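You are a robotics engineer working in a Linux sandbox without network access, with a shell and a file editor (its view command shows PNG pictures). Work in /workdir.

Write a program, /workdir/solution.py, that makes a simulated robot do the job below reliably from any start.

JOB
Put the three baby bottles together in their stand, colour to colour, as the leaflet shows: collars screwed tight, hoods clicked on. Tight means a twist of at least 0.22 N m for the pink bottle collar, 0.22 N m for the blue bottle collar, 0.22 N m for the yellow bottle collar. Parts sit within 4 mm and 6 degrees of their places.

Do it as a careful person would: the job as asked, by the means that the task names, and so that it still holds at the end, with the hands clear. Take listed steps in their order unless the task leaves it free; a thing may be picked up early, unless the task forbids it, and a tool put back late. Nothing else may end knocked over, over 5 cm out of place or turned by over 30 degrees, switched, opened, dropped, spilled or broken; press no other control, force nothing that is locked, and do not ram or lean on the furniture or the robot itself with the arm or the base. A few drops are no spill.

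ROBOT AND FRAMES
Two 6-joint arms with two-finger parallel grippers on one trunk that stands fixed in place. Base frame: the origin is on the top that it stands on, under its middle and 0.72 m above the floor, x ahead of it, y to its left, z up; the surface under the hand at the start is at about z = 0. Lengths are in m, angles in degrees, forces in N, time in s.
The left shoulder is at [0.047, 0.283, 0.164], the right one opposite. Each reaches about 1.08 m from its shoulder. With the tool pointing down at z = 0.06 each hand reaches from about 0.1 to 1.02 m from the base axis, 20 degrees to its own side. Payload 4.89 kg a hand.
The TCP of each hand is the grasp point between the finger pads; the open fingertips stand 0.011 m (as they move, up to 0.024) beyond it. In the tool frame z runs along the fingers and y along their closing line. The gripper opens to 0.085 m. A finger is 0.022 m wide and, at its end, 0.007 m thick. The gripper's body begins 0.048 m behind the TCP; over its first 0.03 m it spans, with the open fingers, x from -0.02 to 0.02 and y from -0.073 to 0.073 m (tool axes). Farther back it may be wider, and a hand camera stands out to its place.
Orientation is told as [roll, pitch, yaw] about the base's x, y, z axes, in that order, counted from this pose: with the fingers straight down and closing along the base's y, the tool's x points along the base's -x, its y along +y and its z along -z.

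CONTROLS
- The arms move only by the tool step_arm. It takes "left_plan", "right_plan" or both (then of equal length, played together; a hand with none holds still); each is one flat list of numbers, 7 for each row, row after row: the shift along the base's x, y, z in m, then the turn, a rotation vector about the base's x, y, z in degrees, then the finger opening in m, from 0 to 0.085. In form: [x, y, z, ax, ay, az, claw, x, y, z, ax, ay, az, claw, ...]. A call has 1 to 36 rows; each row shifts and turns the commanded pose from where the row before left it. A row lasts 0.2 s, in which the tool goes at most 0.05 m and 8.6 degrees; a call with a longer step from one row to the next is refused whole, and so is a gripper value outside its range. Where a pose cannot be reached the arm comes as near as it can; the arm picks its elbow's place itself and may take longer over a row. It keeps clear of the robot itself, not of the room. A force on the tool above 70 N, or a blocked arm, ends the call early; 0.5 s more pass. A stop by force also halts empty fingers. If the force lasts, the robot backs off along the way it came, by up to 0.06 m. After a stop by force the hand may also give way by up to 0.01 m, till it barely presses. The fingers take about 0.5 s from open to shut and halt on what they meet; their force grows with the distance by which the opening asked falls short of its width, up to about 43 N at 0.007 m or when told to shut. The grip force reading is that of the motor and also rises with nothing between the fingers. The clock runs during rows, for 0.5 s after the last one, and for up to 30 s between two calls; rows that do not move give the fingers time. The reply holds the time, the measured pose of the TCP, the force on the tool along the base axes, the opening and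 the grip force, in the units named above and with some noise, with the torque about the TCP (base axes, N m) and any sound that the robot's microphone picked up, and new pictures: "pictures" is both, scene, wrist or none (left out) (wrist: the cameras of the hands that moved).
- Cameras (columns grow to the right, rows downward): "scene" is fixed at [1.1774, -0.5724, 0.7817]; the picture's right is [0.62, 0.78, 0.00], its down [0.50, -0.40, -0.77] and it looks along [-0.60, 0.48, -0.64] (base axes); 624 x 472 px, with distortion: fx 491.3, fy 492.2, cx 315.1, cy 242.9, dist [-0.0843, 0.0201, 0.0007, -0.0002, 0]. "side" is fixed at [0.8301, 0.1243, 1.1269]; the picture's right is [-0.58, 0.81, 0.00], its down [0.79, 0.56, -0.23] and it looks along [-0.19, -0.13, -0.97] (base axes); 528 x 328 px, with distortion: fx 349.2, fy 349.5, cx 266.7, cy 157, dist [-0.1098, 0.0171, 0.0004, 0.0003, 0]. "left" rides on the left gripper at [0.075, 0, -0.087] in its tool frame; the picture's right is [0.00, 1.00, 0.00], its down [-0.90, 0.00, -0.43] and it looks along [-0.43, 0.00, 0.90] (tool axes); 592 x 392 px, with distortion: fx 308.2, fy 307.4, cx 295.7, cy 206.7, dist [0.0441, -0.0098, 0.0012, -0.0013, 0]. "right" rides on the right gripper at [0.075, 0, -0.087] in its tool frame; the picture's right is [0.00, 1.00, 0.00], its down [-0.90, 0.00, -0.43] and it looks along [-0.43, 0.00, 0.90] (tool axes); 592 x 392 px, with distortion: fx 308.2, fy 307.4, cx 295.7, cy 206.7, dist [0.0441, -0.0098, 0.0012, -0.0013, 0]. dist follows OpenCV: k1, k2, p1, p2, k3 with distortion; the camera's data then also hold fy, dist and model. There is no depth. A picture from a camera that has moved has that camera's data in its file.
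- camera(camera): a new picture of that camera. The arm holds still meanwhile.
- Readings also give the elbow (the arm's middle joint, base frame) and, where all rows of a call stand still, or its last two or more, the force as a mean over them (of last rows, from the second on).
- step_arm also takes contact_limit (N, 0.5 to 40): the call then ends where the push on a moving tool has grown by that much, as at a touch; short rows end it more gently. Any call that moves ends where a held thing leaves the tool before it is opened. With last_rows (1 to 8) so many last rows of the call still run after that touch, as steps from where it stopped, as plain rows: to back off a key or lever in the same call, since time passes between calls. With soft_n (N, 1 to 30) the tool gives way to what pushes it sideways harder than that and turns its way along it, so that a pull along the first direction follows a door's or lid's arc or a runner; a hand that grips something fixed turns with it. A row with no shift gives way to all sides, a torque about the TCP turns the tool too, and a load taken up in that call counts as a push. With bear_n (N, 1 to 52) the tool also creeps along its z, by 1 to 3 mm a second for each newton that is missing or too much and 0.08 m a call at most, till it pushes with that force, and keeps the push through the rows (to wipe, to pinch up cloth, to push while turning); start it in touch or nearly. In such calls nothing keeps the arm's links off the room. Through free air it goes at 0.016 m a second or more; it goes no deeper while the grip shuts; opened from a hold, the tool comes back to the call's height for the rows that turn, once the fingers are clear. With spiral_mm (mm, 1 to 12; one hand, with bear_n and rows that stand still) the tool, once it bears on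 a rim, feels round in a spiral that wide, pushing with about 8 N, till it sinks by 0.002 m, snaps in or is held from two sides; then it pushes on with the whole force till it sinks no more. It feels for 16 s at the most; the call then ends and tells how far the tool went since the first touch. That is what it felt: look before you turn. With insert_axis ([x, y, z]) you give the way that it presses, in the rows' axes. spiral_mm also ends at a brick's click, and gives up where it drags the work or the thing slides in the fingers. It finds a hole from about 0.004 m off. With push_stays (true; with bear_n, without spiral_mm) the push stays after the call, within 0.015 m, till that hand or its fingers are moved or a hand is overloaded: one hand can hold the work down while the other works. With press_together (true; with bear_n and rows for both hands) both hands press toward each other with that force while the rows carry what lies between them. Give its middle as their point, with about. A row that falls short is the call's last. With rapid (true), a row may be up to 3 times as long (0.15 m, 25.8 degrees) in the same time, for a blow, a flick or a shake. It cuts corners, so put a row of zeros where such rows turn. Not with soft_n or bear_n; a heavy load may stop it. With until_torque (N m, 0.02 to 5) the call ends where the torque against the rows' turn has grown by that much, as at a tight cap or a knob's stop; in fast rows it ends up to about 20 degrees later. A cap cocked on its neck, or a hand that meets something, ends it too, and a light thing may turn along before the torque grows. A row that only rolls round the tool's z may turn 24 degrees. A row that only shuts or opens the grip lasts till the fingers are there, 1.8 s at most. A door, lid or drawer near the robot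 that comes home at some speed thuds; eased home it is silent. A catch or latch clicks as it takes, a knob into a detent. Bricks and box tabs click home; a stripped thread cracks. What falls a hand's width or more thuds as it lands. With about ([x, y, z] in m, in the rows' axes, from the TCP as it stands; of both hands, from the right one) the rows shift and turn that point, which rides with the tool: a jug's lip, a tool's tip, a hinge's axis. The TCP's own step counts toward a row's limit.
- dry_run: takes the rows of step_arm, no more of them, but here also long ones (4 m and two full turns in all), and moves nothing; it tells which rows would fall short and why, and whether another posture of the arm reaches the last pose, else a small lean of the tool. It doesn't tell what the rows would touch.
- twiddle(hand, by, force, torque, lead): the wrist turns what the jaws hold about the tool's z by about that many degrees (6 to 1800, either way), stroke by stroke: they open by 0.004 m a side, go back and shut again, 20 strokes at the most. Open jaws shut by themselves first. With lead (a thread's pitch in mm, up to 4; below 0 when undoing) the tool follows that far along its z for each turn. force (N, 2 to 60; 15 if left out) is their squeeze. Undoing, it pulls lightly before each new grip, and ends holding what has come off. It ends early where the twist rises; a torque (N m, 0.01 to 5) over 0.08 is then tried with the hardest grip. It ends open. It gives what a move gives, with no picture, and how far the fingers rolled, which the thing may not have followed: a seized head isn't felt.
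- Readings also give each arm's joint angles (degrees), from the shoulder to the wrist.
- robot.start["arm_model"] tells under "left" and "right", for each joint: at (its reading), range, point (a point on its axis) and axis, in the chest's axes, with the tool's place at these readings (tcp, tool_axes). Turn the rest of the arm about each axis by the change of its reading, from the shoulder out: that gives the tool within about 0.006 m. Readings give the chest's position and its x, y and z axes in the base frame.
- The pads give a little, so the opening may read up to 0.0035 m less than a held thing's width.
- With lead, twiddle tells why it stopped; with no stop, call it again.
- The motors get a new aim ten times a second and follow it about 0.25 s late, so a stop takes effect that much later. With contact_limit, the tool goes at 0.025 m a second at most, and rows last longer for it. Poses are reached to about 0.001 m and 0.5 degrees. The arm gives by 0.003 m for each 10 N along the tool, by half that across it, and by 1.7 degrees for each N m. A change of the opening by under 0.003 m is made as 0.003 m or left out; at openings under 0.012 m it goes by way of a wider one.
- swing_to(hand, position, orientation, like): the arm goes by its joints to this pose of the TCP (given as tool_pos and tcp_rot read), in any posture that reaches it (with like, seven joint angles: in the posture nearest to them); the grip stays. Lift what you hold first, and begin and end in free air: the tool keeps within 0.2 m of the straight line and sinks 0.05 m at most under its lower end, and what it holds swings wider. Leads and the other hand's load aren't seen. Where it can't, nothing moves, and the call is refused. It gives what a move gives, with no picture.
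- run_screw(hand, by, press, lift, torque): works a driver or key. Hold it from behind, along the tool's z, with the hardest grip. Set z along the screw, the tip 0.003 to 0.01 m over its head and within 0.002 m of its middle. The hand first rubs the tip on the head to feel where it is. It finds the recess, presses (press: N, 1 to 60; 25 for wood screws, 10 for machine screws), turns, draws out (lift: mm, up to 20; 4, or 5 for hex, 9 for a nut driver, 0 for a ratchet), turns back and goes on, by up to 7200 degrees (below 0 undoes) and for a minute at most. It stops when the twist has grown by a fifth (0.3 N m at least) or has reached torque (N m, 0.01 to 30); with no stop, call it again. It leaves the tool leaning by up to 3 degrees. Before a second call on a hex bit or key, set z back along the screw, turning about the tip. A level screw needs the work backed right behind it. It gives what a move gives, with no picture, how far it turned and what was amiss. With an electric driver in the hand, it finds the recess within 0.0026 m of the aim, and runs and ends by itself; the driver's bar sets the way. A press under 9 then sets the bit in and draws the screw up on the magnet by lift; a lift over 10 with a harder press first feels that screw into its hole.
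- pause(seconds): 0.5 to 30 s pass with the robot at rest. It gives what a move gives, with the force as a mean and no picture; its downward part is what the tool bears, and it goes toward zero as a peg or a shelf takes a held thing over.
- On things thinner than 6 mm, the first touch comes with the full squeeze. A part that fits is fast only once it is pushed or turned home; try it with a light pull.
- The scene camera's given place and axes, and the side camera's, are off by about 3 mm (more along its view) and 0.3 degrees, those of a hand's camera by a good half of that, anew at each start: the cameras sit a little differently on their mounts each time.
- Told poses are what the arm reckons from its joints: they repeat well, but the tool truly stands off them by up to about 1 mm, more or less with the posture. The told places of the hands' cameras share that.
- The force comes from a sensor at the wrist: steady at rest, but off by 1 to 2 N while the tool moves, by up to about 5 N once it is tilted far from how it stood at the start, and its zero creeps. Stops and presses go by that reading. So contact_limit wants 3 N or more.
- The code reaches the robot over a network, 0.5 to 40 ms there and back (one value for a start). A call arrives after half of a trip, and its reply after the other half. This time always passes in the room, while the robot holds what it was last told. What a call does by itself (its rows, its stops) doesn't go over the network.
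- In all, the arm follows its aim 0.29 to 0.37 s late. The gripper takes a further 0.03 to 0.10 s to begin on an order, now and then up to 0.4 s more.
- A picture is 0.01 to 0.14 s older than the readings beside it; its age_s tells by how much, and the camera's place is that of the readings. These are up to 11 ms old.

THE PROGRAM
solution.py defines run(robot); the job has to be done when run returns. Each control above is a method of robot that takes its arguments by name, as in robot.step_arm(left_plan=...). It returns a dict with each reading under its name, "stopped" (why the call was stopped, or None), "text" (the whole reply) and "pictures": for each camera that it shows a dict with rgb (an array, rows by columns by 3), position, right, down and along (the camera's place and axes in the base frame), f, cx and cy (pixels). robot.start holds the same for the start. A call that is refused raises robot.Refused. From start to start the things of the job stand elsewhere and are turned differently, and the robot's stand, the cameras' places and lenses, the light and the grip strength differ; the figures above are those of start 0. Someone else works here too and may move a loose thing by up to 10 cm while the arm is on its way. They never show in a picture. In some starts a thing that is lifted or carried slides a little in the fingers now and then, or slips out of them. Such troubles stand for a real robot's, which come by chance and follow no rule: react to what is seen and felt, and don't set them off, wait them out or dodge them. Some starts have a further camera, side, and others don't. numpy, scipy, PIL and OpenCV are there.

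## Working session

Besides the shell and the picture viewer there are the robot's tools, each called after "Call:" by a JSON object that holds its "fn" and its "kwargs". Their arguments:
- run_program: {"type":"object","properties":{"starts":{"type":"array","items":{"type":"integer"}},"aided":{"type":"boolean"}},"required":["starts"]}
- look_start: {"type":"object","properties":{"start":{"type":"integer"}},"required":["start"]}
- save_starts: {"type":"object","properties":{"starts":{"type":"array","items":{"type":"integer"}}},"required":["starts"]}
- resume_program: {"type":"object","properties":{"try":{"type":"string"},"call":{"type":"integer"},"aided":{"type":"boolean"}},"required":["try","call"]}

Start 0 reads:
time_s: 0.0
left_tool_pos: [0.506, 0.2433, 0.2814]
left_tcp_rot: [0.0, 0.0, 0.1]
left_ft_force: [0.0, 0.0, 0.0]
left_wrist_torque: [0.0, 0.0, 0.0]
left_gripper_width: 0.0852
left_gripper_force: 0.0
left_joint angles: [5.4, -3.5, 0.0, 103.0, 99.6, 90.0, 5.5]
left_elbow: [0.033, 0.4148, 0.5879]
right_tool_pos: [0.6044, -0.3217, 0.2687]
right_tcp_rot: [0.0, 0.0, 0.0]
right_ft_force: [0.0, 0.0, 0.0]
right_wrist_torque: [0.0, 0.0, 0.0]
right_gripper_width: 0.0852
right_gripper_force: 0.1
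right_joint angles: [-3.8, 7.0, 0.0, 94.0, 101.0, 90.0, -3.8]
right_elbow: [0.1121, -0.4159, 0.5861]
chest position: [-0.0001, 0.0, 0.164]
chest axes: [[1.0, 0.0004, 0.0], [-0.0004, 1.0, 0.0], [0.0, 0.0, 1.0]]
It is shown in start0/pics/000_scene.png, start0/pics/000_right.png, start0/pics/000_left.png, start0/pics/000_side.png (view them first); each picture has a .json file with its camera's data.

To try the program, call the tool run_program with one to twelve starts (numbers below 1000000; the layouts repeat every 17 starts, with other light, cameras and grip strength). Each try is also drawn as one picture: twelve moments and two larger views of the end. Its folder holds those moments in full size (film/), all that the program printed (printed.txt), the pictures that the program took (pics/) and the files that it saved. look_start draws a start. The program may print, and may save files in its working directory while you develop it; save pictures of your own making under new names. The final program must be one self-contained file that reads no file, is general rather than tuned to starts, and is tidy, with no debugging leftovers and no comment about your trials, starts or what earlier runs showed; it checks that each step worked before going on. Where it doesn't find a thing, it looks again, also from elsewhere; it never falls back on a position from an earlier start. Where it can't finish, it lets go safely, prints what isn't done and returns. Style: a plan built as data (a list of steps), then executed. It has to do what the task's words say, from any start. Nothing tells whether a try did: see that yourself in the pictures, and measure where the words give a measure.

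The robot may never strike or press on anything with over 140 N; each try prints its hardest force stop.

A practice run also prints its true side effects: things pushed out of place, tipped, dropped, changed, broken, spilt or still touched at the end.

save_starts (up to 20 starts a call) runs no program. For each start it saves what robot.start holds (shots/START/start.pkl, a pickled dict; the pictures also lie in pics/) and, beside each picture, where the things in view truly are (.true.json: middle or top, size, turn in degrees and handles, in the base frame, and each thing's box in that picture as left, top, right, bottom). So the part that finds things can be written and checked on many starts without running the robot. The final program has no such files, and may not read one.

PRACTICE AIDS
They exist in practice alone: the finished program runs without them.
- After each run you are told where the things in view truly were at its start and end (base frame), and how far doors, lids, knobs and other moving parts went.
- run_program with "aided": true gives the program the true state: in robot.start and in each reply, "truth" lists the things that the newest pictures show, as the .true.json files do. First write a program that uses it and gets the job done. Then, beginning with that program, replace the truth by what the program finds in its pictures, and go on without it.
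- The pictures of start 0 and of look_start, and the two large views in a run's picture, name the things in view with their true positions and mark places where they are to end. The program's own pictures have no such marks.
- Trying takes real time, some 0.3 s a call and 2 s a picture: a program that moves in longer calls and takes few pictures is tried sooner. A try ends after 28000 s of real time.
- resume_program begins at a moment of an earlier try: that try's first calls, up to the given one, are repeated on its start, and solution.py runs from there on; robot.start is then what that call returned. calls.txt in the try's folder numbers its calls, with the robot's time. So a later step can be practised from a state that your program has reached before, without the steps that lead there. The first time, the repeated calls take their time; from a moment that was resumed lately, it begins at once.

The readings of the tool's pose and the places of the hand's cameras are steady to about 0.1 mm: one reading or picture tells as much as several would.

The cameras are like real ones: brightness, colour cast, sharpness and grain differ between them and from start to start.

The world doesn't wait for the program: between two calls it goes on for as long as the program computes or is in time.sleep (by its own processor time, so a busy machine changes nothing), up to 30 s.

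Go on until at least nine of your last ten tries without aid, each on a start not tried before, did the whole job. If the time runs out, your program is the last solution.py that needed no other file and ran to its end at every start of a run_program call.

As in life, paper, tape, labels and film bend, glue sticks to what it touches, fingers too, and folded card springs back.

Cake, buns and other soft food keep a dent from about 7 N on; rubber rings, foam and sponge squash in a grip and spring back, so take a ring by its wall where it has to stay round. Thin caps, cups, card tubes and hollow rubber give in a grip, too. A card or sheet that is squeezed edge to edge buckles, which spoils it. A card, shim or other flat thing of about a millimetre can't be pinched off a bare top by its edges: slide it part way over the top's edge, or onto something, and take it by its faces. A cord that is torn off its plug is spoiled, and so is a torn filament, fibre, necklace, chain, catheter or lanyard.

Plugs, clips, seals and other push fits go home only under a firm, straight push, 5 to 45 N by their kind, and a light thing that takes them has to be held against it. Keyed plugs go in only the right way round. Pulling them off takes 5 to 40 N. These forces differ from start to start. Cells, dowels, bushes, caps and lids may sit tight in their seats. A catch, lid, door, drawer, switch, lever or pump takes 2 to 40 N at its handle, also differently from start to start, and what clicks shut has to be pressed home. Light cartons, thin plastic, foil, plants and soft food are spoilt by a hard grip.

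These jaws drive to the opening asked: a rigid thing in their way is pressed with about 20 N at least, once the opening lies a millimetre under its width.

```bash
cd /workdir; ls -laR . | head -50; cat start0/pics/*.json; nproc; free -g; python3 -V; pip list 2>/dev/null
```

```text
.:
total 16
drwxr-xr-x  4 agent agent 4096 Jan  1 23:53 .
drwxr-xr-x 22 root  root  4096 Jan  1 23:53 ..
drwxr-xr-x  2 agent agent 4096 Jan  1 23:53 pics
drwxr-xr-x  3 agent agent 4096 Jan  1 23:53 start0

./pics:
total 8
drwxr-xr-x 2 agent agent 4096 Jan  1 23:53 .
drwxr-xr-x 4 agent agent 4096 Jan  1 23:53 ..

./start0:
total 12
drwxr-xr-x 3 agent agent 4096 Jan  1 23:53 .
drwxr-xr-x 4 agent agent 4096 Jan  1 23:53 ..
drwxr-xr-x 2 agent agent 4096 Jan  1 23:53 pics

./start0/pics:
total 1536
drwxr-xr-x 2 agent agent   4096 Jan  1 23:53 .
drwxr-xr-x 3 agent agent   4096 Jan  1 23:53 ..
-rw-r--r-- 1 agent agent    273 Jan  1  1970 000_left.json
-rw-r--r-- 1 agent agent 359418 Jan  1  1970 000_left.png
-rw-r--r-- 1 agent agent    275 Jan  1  1970 000_right.json
-rw-r--r-- 1 agent agent 335610 Jan  1  1970 000_right.png
-rw-r--r-- 1 agent agent    277 Jan  1  1970 000_scene.json
-rw-r--r-- 1 agent agent 521942 Jan  1  1970 000_scene.png
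-rw-r--r-- 1 agent agent    274 Jan  1  1970 000_side.json
-rw-r--r-- 1 agent agent 325895 Jan  1  1970 000_side.png
{"position": [0.431, 0.2427, 0.3699], "right": [-0.0011, 1.0, 0.0003], "down": [0.9032, 0.0009, 0.4293], "along": [0.4293, 0.0007, -0.9032], "f": 308.2, "cx": 295.7, "cy": 206.7, "fy": 307.4, "dist": [0.0441, -0.0098, 0.0012, -0.0013, 0], "model": "radial", "age_s": 0.032}{"position": [0.5278, -0.3205, 0.3552], "right": [0.0001, 1.0, 0.0003], "down": [0.9035, -0.0002, 0.4285], "along": [0.4285, 0.0002, -0.9035], "f": 308.2, "cx": 295.7, "cy": 206.7, "fy": 307.4, "dist": [0.0441, -0.0098, 0.0012, -0.0013, 0], "model": "radial", "age_s": 0.029}{"position": [1.1774, -0.5724, 0.7817], "right": [0.6228, 0.7824, 0.0], "down": [0.5022, -0.3998, -0.7668], "along": [-0.5999, 0.4776, -0.6419], "f": 491.3, "cx": 315.1, "cy": 242.9, "fy": 492.2, "dist": [-0.0843, 0.0201, 0.0007, -0.0002, 0], "model": "radial", "age_s": 0.075}{"position": [0.8301, 0.1243, 1.1269], "right": [-0.5795, 0.8149, 0.0], "down": [0.7934, 0.5642, -0.2282], "along": [-0.186, -0.1323, -0.9736], "f": 349.2, "cx": 266.7, "cy": 157.0, "fy": 349.5, "dist": [-0.1098, 0.0171, 0.0004, 0.0003, 0], "model": "radial", "age_s": 0.11}2
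               total        used        free      shared  buff/cache   available
Mem:               3           0           3           0           0           3
Swap:              0           0           0
Python 3.13.15
```

View /workdir/start0/pics/000_scene.png

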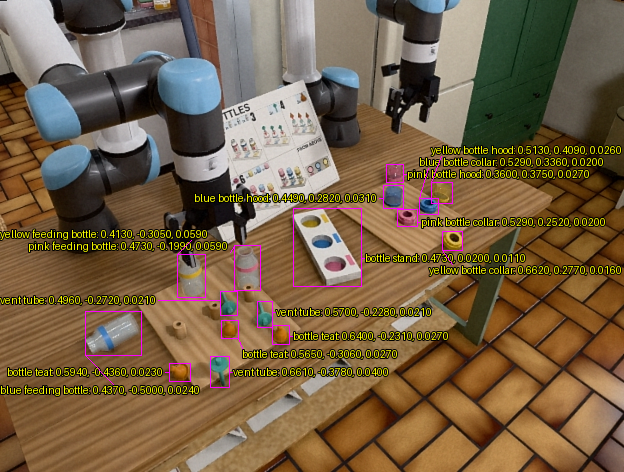

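View /workdir/start0/pics/000_right.png

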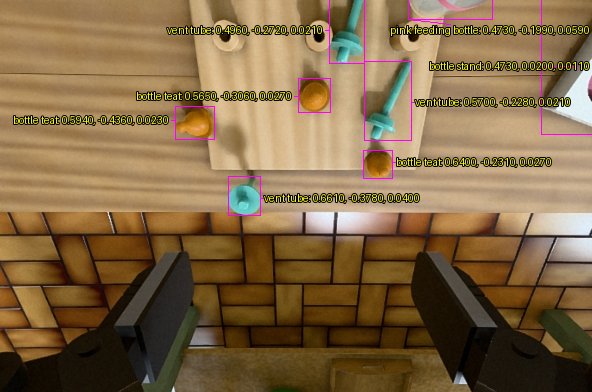

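View /workdir/start0/pics/000_left.png

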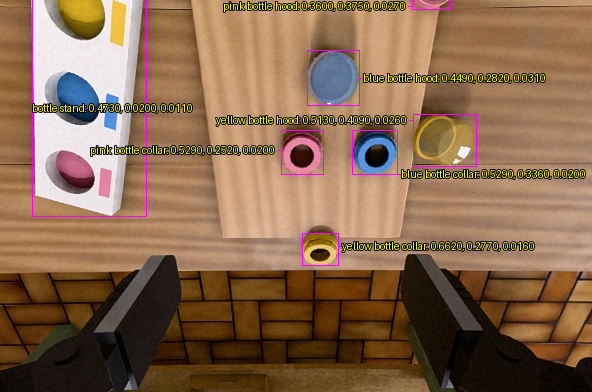

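View /workdir/start0/pics/000_side.png

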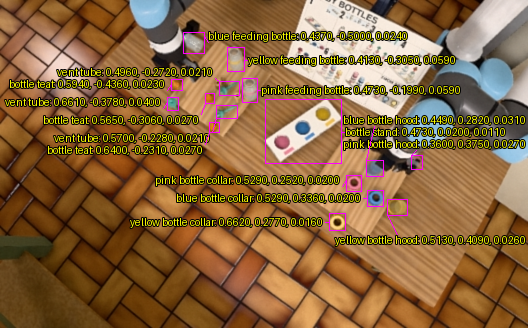

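Call:
{"fn": "save_starts", "kwargs": {"starts": [0,1,2,3,4,5,6,7,8,9,10,11,12,13,14,15,16]}}

```text
shots/0: start.pkl, pics/000_scene.true.json, pics/000_right.true.json, pics/000_left.true.json, pics/000_side.true.json
shots/1: start.pkl, pics/000_scene.true.json, pics/000_right.true.json, pics/000_left.true.json, pics/000_side.true.json
shots/2: start.pkl, pics/000_scene.true.json, pics/000_right.true.json, pics/000_left.true.json, pics/000_side.true.json
shots/3: start.pkl, pics/000_scene.true.json, pics/000_right.true.json, pics/000_left.true.json, pics/000_side.true.json
shots/4: start.pkl, pics/000_scene.true.json, pics/000_right.true.json, pics/000_left.true.json, pics/000_side.true.json
shots/5: start.pkl, pics/000_scene.true.json, pics/000_right.true.json, pics/000_left.true.json, pics/000_side.true.json
shots/6: start.pkl, pics/000_scene.true.json, pics/000_right.true.json, pics/000_left.true.json, pics/000_side.true.json
shots/7: start.pkl, pics/000_scene.true.json, pics/000_right.true.json, pics/000_left.true.json, pics/000_side.true.json
shots/8: start.pkl, pics/000_scene.true.json, pics/000_right.true.json, pics/000_left.true.json, pics/000_side.true.json
shots/9: start.pkl, pics/000_scene.true.json, pics/000_right.true.json, pics/000_left.true.json, pics/000_side.true.json
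shots/10: start.pkl, pics/000_scene.true.json, pics/000_right.true.json, pics/000_left.true.json, pics/000_side.true.json
shots/11: start.pkl, pics/000_scene.true.json, pics/000_right.true.json, pics/000_left.true.json, pics/000_side.true.json
shots/12: start.pkl, pics/000_scene.true.json, pics/000_right.true.json, pics/000_left.true.json, pics/000_side.true.json
shots/13: start.pkl, pics/000_scene.true.json, pics/000_right.true.json, pics/000_left.true.json, pics/000_side.true.json
shots/14: start.pkl, pics/000_scene.true.json, pics/000_right.true.json, pics/000_left.true.json, pics/000_side.true.json
shots/15: start.pkl, pics/000_scene.true.json, pics/000_right.true.json, pics/000_left.true.json, pics/000_side.true.json
shots/16: start.pkl, pics/000_scene.true.json, pics/000_right.true.json, pics/000_left.true.json, pics/000_side.true.json
```

```bash
cd /workdir; ls shots/0 shots/0/pics shots/1/pics; cat shots/0/pics/000_scene.true.json; python3 -c "
import pickle
d=pickle.load(open('shots/0/start.pkl','rb'))
for k,v in d.items():
    if k=='pictures':
        for c,p in v.items(): print(c,{a:(b.shape if a=='rgb' else b) for a,b in p.items()})
    else: print(k,v)
"; python3 -c "import cv2,scipy,numpy;print(cv2.__version__,scipy.__version__,numpy.__version__)"; which gcc cc g++; python3 -c "import torch"; python3 -c "import sklearn"; python3 -c "import matplotlib"; python3 -c "import mujoco"
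```

```text
shots/0:
pics
start.pkl

shots/0/pics:
000_left.json
000_left.png
000_left.true.json
000_right.json
000_right.png
000_right.true.json
000_scene.json
000_scene.png
000_scene.true.json
000_side.json
000_side.png
000_side.true.json

shots/1/pics:
000_left.json
000_left.png
000_left.true.json
000_right.json
000_right.png
000_right.true.json
000_scene.json
000_scene.png
000_scene.true.json
000_side.json
000_side.png
000_side.true.json
{"time_s": 0.0, "things": [{"name": "bottle stand", "centre": [0.473, 0.02, 0.011], "size": [0.255, 0.085, 0.022], "yaw": 161.0, "tilt": 0, "foot_top_z": [0.0, 0.022], "box": [293, 208, 361, 286]}, {"name": "pink feeding bottle", "centre": [0.473, -0.199, 0.059], "size": [0.05, 0.05, 0.098], "yaw": -100.0, "tilt": 0, "foot_top_z": [0.01, 0.108], "box": [234, 245, 260, 290]}, {"name": "vent tube", "centre": [0.661, -0.378, 0.04], "size": [0.033, 0.033, 0.079], "yaw": 15.0, "tilt": 0, "foot_top_z": [0.0, 0.079], "box": [210, 356, 229, 387]}, {"name": "bottle teat", "centre": [0.594, -0.436, 0.023], "size": [0.033, 0.033, 0.033], "yaw": 162.0, "tilt": 31, "foot_top_z": [-0.003, 0.048], "box": [169, 363, 190, 381]}, {"name": "blue feeding bottle", "centre": [0.437, -0.5, 0.024], "size": [0.05, 0.05, 0.098], "yaw": -177.0, "tilt": 91, "foot_top_z": [-0.012, 0.06], "box": [85, 311, 141, 355]}, {"name": "vent tube", "centre": [0.57, -0.228, 0.021], "size": [0.033, 0.033, 0.079], "yaw": 71.0, "tilt": 79, "foot_top_z": [-0.007, 0.048], "box": [257, 301, 272, 327]}, {"name": "bottle teat", "centre": [0.565, -0.306, 0.027], "size": [0.033, 0.033, 0.033], "yaw": 126.0, "tilt": 0, "foot_top_z": [0.01, 0.043], "box": [221, 320, 238, 338]}, {"name": "yellow feeding bottle", "centre": [0.413, -0.305, 0.059], "size": [0.05, 0.05, 0.098], "yaw": 90.0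, "tilt": 0, "foot_top_z": [0.01, 0.108], "box": [177, 254, 205, 297]}, {"name": "vent tube", "centre": [0.496, -0.272, 0.021], "size": [0.033, 0.033, 0.079], "yaw": 77.0, "tilt": 79, "foot_top_z": [-0.007, 0.048], "box": [220, 291, 237, 315]}, {"name": "bottle teat", "centre": [0.64, -0.231, 0.027], "size": [0.033, 0.033, 0.033], "yaw": 108.0, "tilt": 0, "foot_top_z": [0.01, 0.043], "box": [272, 325, 289, 344]}, {"name": "pink bottle collar", "centre": [0.529, 0.252, 0.02], "size": [0.049, 0.049, 0.019], "yaw": 41.0, "tilt": 0, "foot_top_z": [0.01, 0.029], "box": [397, 209, 417, 226]}, {"name": "pink bottle hood", "centre": [0.36, 0.375, 0.027], "size": [0.05, 0.05, 0.042], "yaw": 87.0, "tilt": 16, "foot_top_z": [-0.002, 0.056], "box": [386, 164, 403, 182]}, {"name": "blue bottle collar", "centre": [0.529, 0.336, 0.02], "size": [0.049, 0.049, 0.019], "yaw": -175.0, "tilt": 0, "foot_top_z": [0.01, 0.029], "box": [419, 198, 438, 214]}, {"name": "blue bottle hood", "centre": [0.449, 0.282, 0.031], "size": [0.05, 0.05, 0.042], "yaw": 180.0, "tilt": 0, "foot_top_z": [0.01, 0.052], "box": [383, 185, 403, 208]}, {"name": "yellow bottle collar", "centre": [0.662, 0.277, 0.016], "size": [0.049, 0.049, 0.019], "yaw": 39.0, "tilt": 16, "foot_top_z": [-0.003, 0.035], "box": [442, 231, 462, 250]}, {"name": "yellow bottle hood", "centre": [0.513, 0.409, 0.026], "size": [0.05, 0.05, 0.042], "yaw": 167.0, "tilt": 13, "foot_top_z": [-0.001, 0.053], "box": [431, 182, 452, 203]}]}stopped None
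text time_s: 0.0
left_tool_pos: [0.506, 0.2433, 0.2814]
left_tcp_rot: [0.0, 0.0, 0.1]
left_ft_force: [0.0, 0.0, 0.0]
left_wrist_torque: [0.0, 0.0, 0.0]
left_gripper_width: 0.0852
left_gripper_force: 0.0
left_joint angles: [5.4, -3.5, 0.0, 103.0, 99.6, 90.0, 5.5]
left_elbow: [0.033, 0.4148, 0.5879]
right_tool_pos: [0.6044, -0.3217, 0.2687]
right_tcp_rot: [0.0, 0.0, 0.0]
right_ft_force: [0.0, 0.0, 0.0]
right_wrist_torque: [0.0, 0.0, 0.0]
right_gripper_width: 0.0852
right_gripper_force: 0.1
right_joint angles: [-3.8, 7.0, 0.0, 94.0, 101.0, 90.0, -3.8]
right_elbow: [0.1121, -0.4159, 0.5861]
chest position: [-0.0001, 0.0, 0.164]
chest axes: [[1.0, 0.0004, 0.0], [-0.0004, 1.0, 0.0], [0.0, 0.0, 1.0]]
time_s 0.0
left_tool_pos [0.506, 0.2433, 0.2814]
left_tcp_rot [0.0, 0.0, 0.1]
left_ft_force [0.0, 0.0, 0.0]
left_wrist_torque [0.0, 0.0, 0.0]
left_gripper_width 0.0852
left_gripper_force 0.0
left_joint angles [5.4, -3.5, 0.0, 103.0, 99.6, 90.0, 5.5]
left_elbow [0.033, 0.4148, 0.5879]
right_tool_pos [0.6044, -0.3217, 0.2687]
right_tcp_rot [0.0, 0.0, 0.0]
right_ft_force [0.0, 0.0, 0.0]
right_wrist_torque [0.0, 0.0, 0.0]
right_gripper_width 0.0852
right_gripper_force 0.1
right_joint angles [-3.8, 7.0, 0.0, 94.0, 101.0, 90.0, -3.8]
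right_elbow [0.1121, -0.4159, 0.5861]
chest position [-0.0001, 0.0, 0.164]
chest axes [[1.0, 0.0004, 0.0], [-0.0004, 1.0, 0.0], [0.0, 0.0, 1.0]]
scene {'position': array([ 1.1774, -0.5724,  0.7817]), 'right': array([0.6228, 0.7824, 0.    ]), 'down': array([ 0.5022, -0.3998, -0.7668]), 'along': array([-0.5999,  0.4776, -0.6419]), 'f': 491.3, 'cx': 315.1, 'cy': 242.9, 'fy': 492.2, 'dist': array([-0.0843,  0.0201,  0.0007, -0.0002,  0.    ]), 'model': 'radial', 'age_s': 0.075, 'rgb': (472, 624, 3)}
right {'position': array([ 0.5278, -0.3205,  0.3552]), 'right': array([1.e-04, 1.e+00, 3.e-04]), 'down': array([ 9.035e-01, -2.000e-04,  4.285e-01]), 'along': array([ 4.285e-01,  2.000e-04, -9.035e-01]), 'f': 308.2, 'cx': 295.7, 'cy': 206.7, 'fy': 307.4, 'dist': array([ 0.0441, -0.0098,  0.0012, -0.0013,  0.    ]), 'model': 'radial', 'age_s': 0.029, 'rgb': (392, 592, 3)}
left {'position': array([0.431 , 0.2427, 0.3699]), 'right': array([-1.1e-03,  1.0e+00,  3.0e-04]), 'down': array([9.032e-01, 9.000e-04, 4.293e-01]), 'along': array([ 4.293e-01,  7.000e-04, -9.032e-01]), 'f': 308.2, 'cx': 295.7, 'cy': 206.7, 'fy': 307.4, 'dist': array([ 0.0441, -0.0098,  0.0012, -0.0013,  0.    ]), 'model': 'radial', 'age_s': 0.032, 'rgb': (392, 592, 3)}
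side {'position': array([0.8301, 0.1243, 1.1269]), 'right': array([-0.5795,  0.8149,  0.    ]), 'down': array([ 0.7934,  0.5642, -0.2282]), 'along': array([-0.186 , -0.1323, -0.9736]), 'f': 349.2, 'cx': 266.7, 'cy': 157.0, 'fy': 349.5, 'dist': array([-0.1098,  0.0171,  0.0004,  0.0003,  0.    ]), 'model': 'radial', 'age_s': 0.11, 'rgb': (328, 528, 3)}
arm_model {'left': {'at': [5.43, -3.5, 0.0, 103.01, 99.56, 90.0, 5.51], 'range': [[-170.0, 170.0], [-95.0, 112.0], [0.0, 0.0], [2.0, 164.0], [-66.0, 273.0], [-170.0, 170.0], [-175.0, 175.0]], 'point': [[0.06, 0.42, 0.0], [0.0469, 0.2826, 0.0], [0.0469, 0.2826, 0.0], [0.0335, 0.4155, 0.4242], [0.4184, 0.3789, 0.3594], [0.4064, 0.2525, 0.3594], [0.506, 0.243, 0.2595]], 'axis': [[0.0, 0.0, -1.0], [0.0946, 0.9955, 0.0], [0.0, 0.0, 0.0], [0.0946, 0.9955, 0.0], [-0.0946, -0.9955, 0.0], [0.9955, -0.0946, 0.0008], [-0.0008, 0.0002, 1.0]], 'slides': [False, False, False, False, False, False, False], 'tcp': [0.5061, 0.243, 0.1175], 'tool_axes': [[-1.0, -0.0014, -0.0008], [-0.0014, 1.0, -0.0002], [0.0008, -0.0002, -1.0]]}, 'right': {'at': [-3.83, 7.0, 0.0, 94.04, 101.04, 89.99, -3.83], 'range': [[-170.0, 170.0], [-95.0, 112.0], [0.0, 0.0], [2.0, 164.0], [-66.0, 273.0], [-170.0, 170.0], [-175.0, 175.0]], 'point': [[0.06, -0.42, 0.0], [0.0692, -0.2823, 0.0], [0.0692, -0.2823, 0.0], [0.1122, -0.4165, 0.4219], [0.4961, -0.4422, 0.3468], [0.5045, -0.3154, 0.3468], [0.6043, -0.3221, 0.2467]], 'axis': [[0.0, 0.0, 1.0], [0.0667, 0.9978, 0.0], [0.0, 0.0, 0.0], [0.0667, 0.9978, 0.0], [-0.0667, -0.9978, 0.0], [-0.9978, 0.0667, 0.0001], [-0.0001, 0.0001, -1.0]], 'slides': [False, False, False, False, False, False, False], 'tcp': [0.6043, -0.3221, 0.1047], 'tool_axes': [[-1.0, -0.0001, 0.0001], [-0.0001, 1.0, 0.0001], [-0.0001, 0.0001, -1.0]]}}
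4.12.0 1.16.1 2.3.5which: no gcc in (/usr/local/sbin:/usr/local/bin:/usr/sbin:/usr/bin:/sbin:/bin)
which: no cc in (/usr/local/sbin:/usr/local/bin:/usr/sbin:/usr/bin:/sbin:/bin)
which: no g++ in (/usr/local/sbin:/usr/local/bin:/usr/sbin:/usr/bin:/sbin:/bin)
Traceback (most recent call last):
  File "<string>", line 1, in <module>
    import torch
ModuleNotFoundError: No module named 'torch'
Traceback (most recent call last):
  File "<string>", line 1, in <module>
    import sklearn
ModuleNotFoundError: No module named 'sklearn'
Traceback (most recent call last):
  File "<string>", line 1, in <module>
    import matplotlib
ModuleNotFoundError: No module named 'matplotlib'
```

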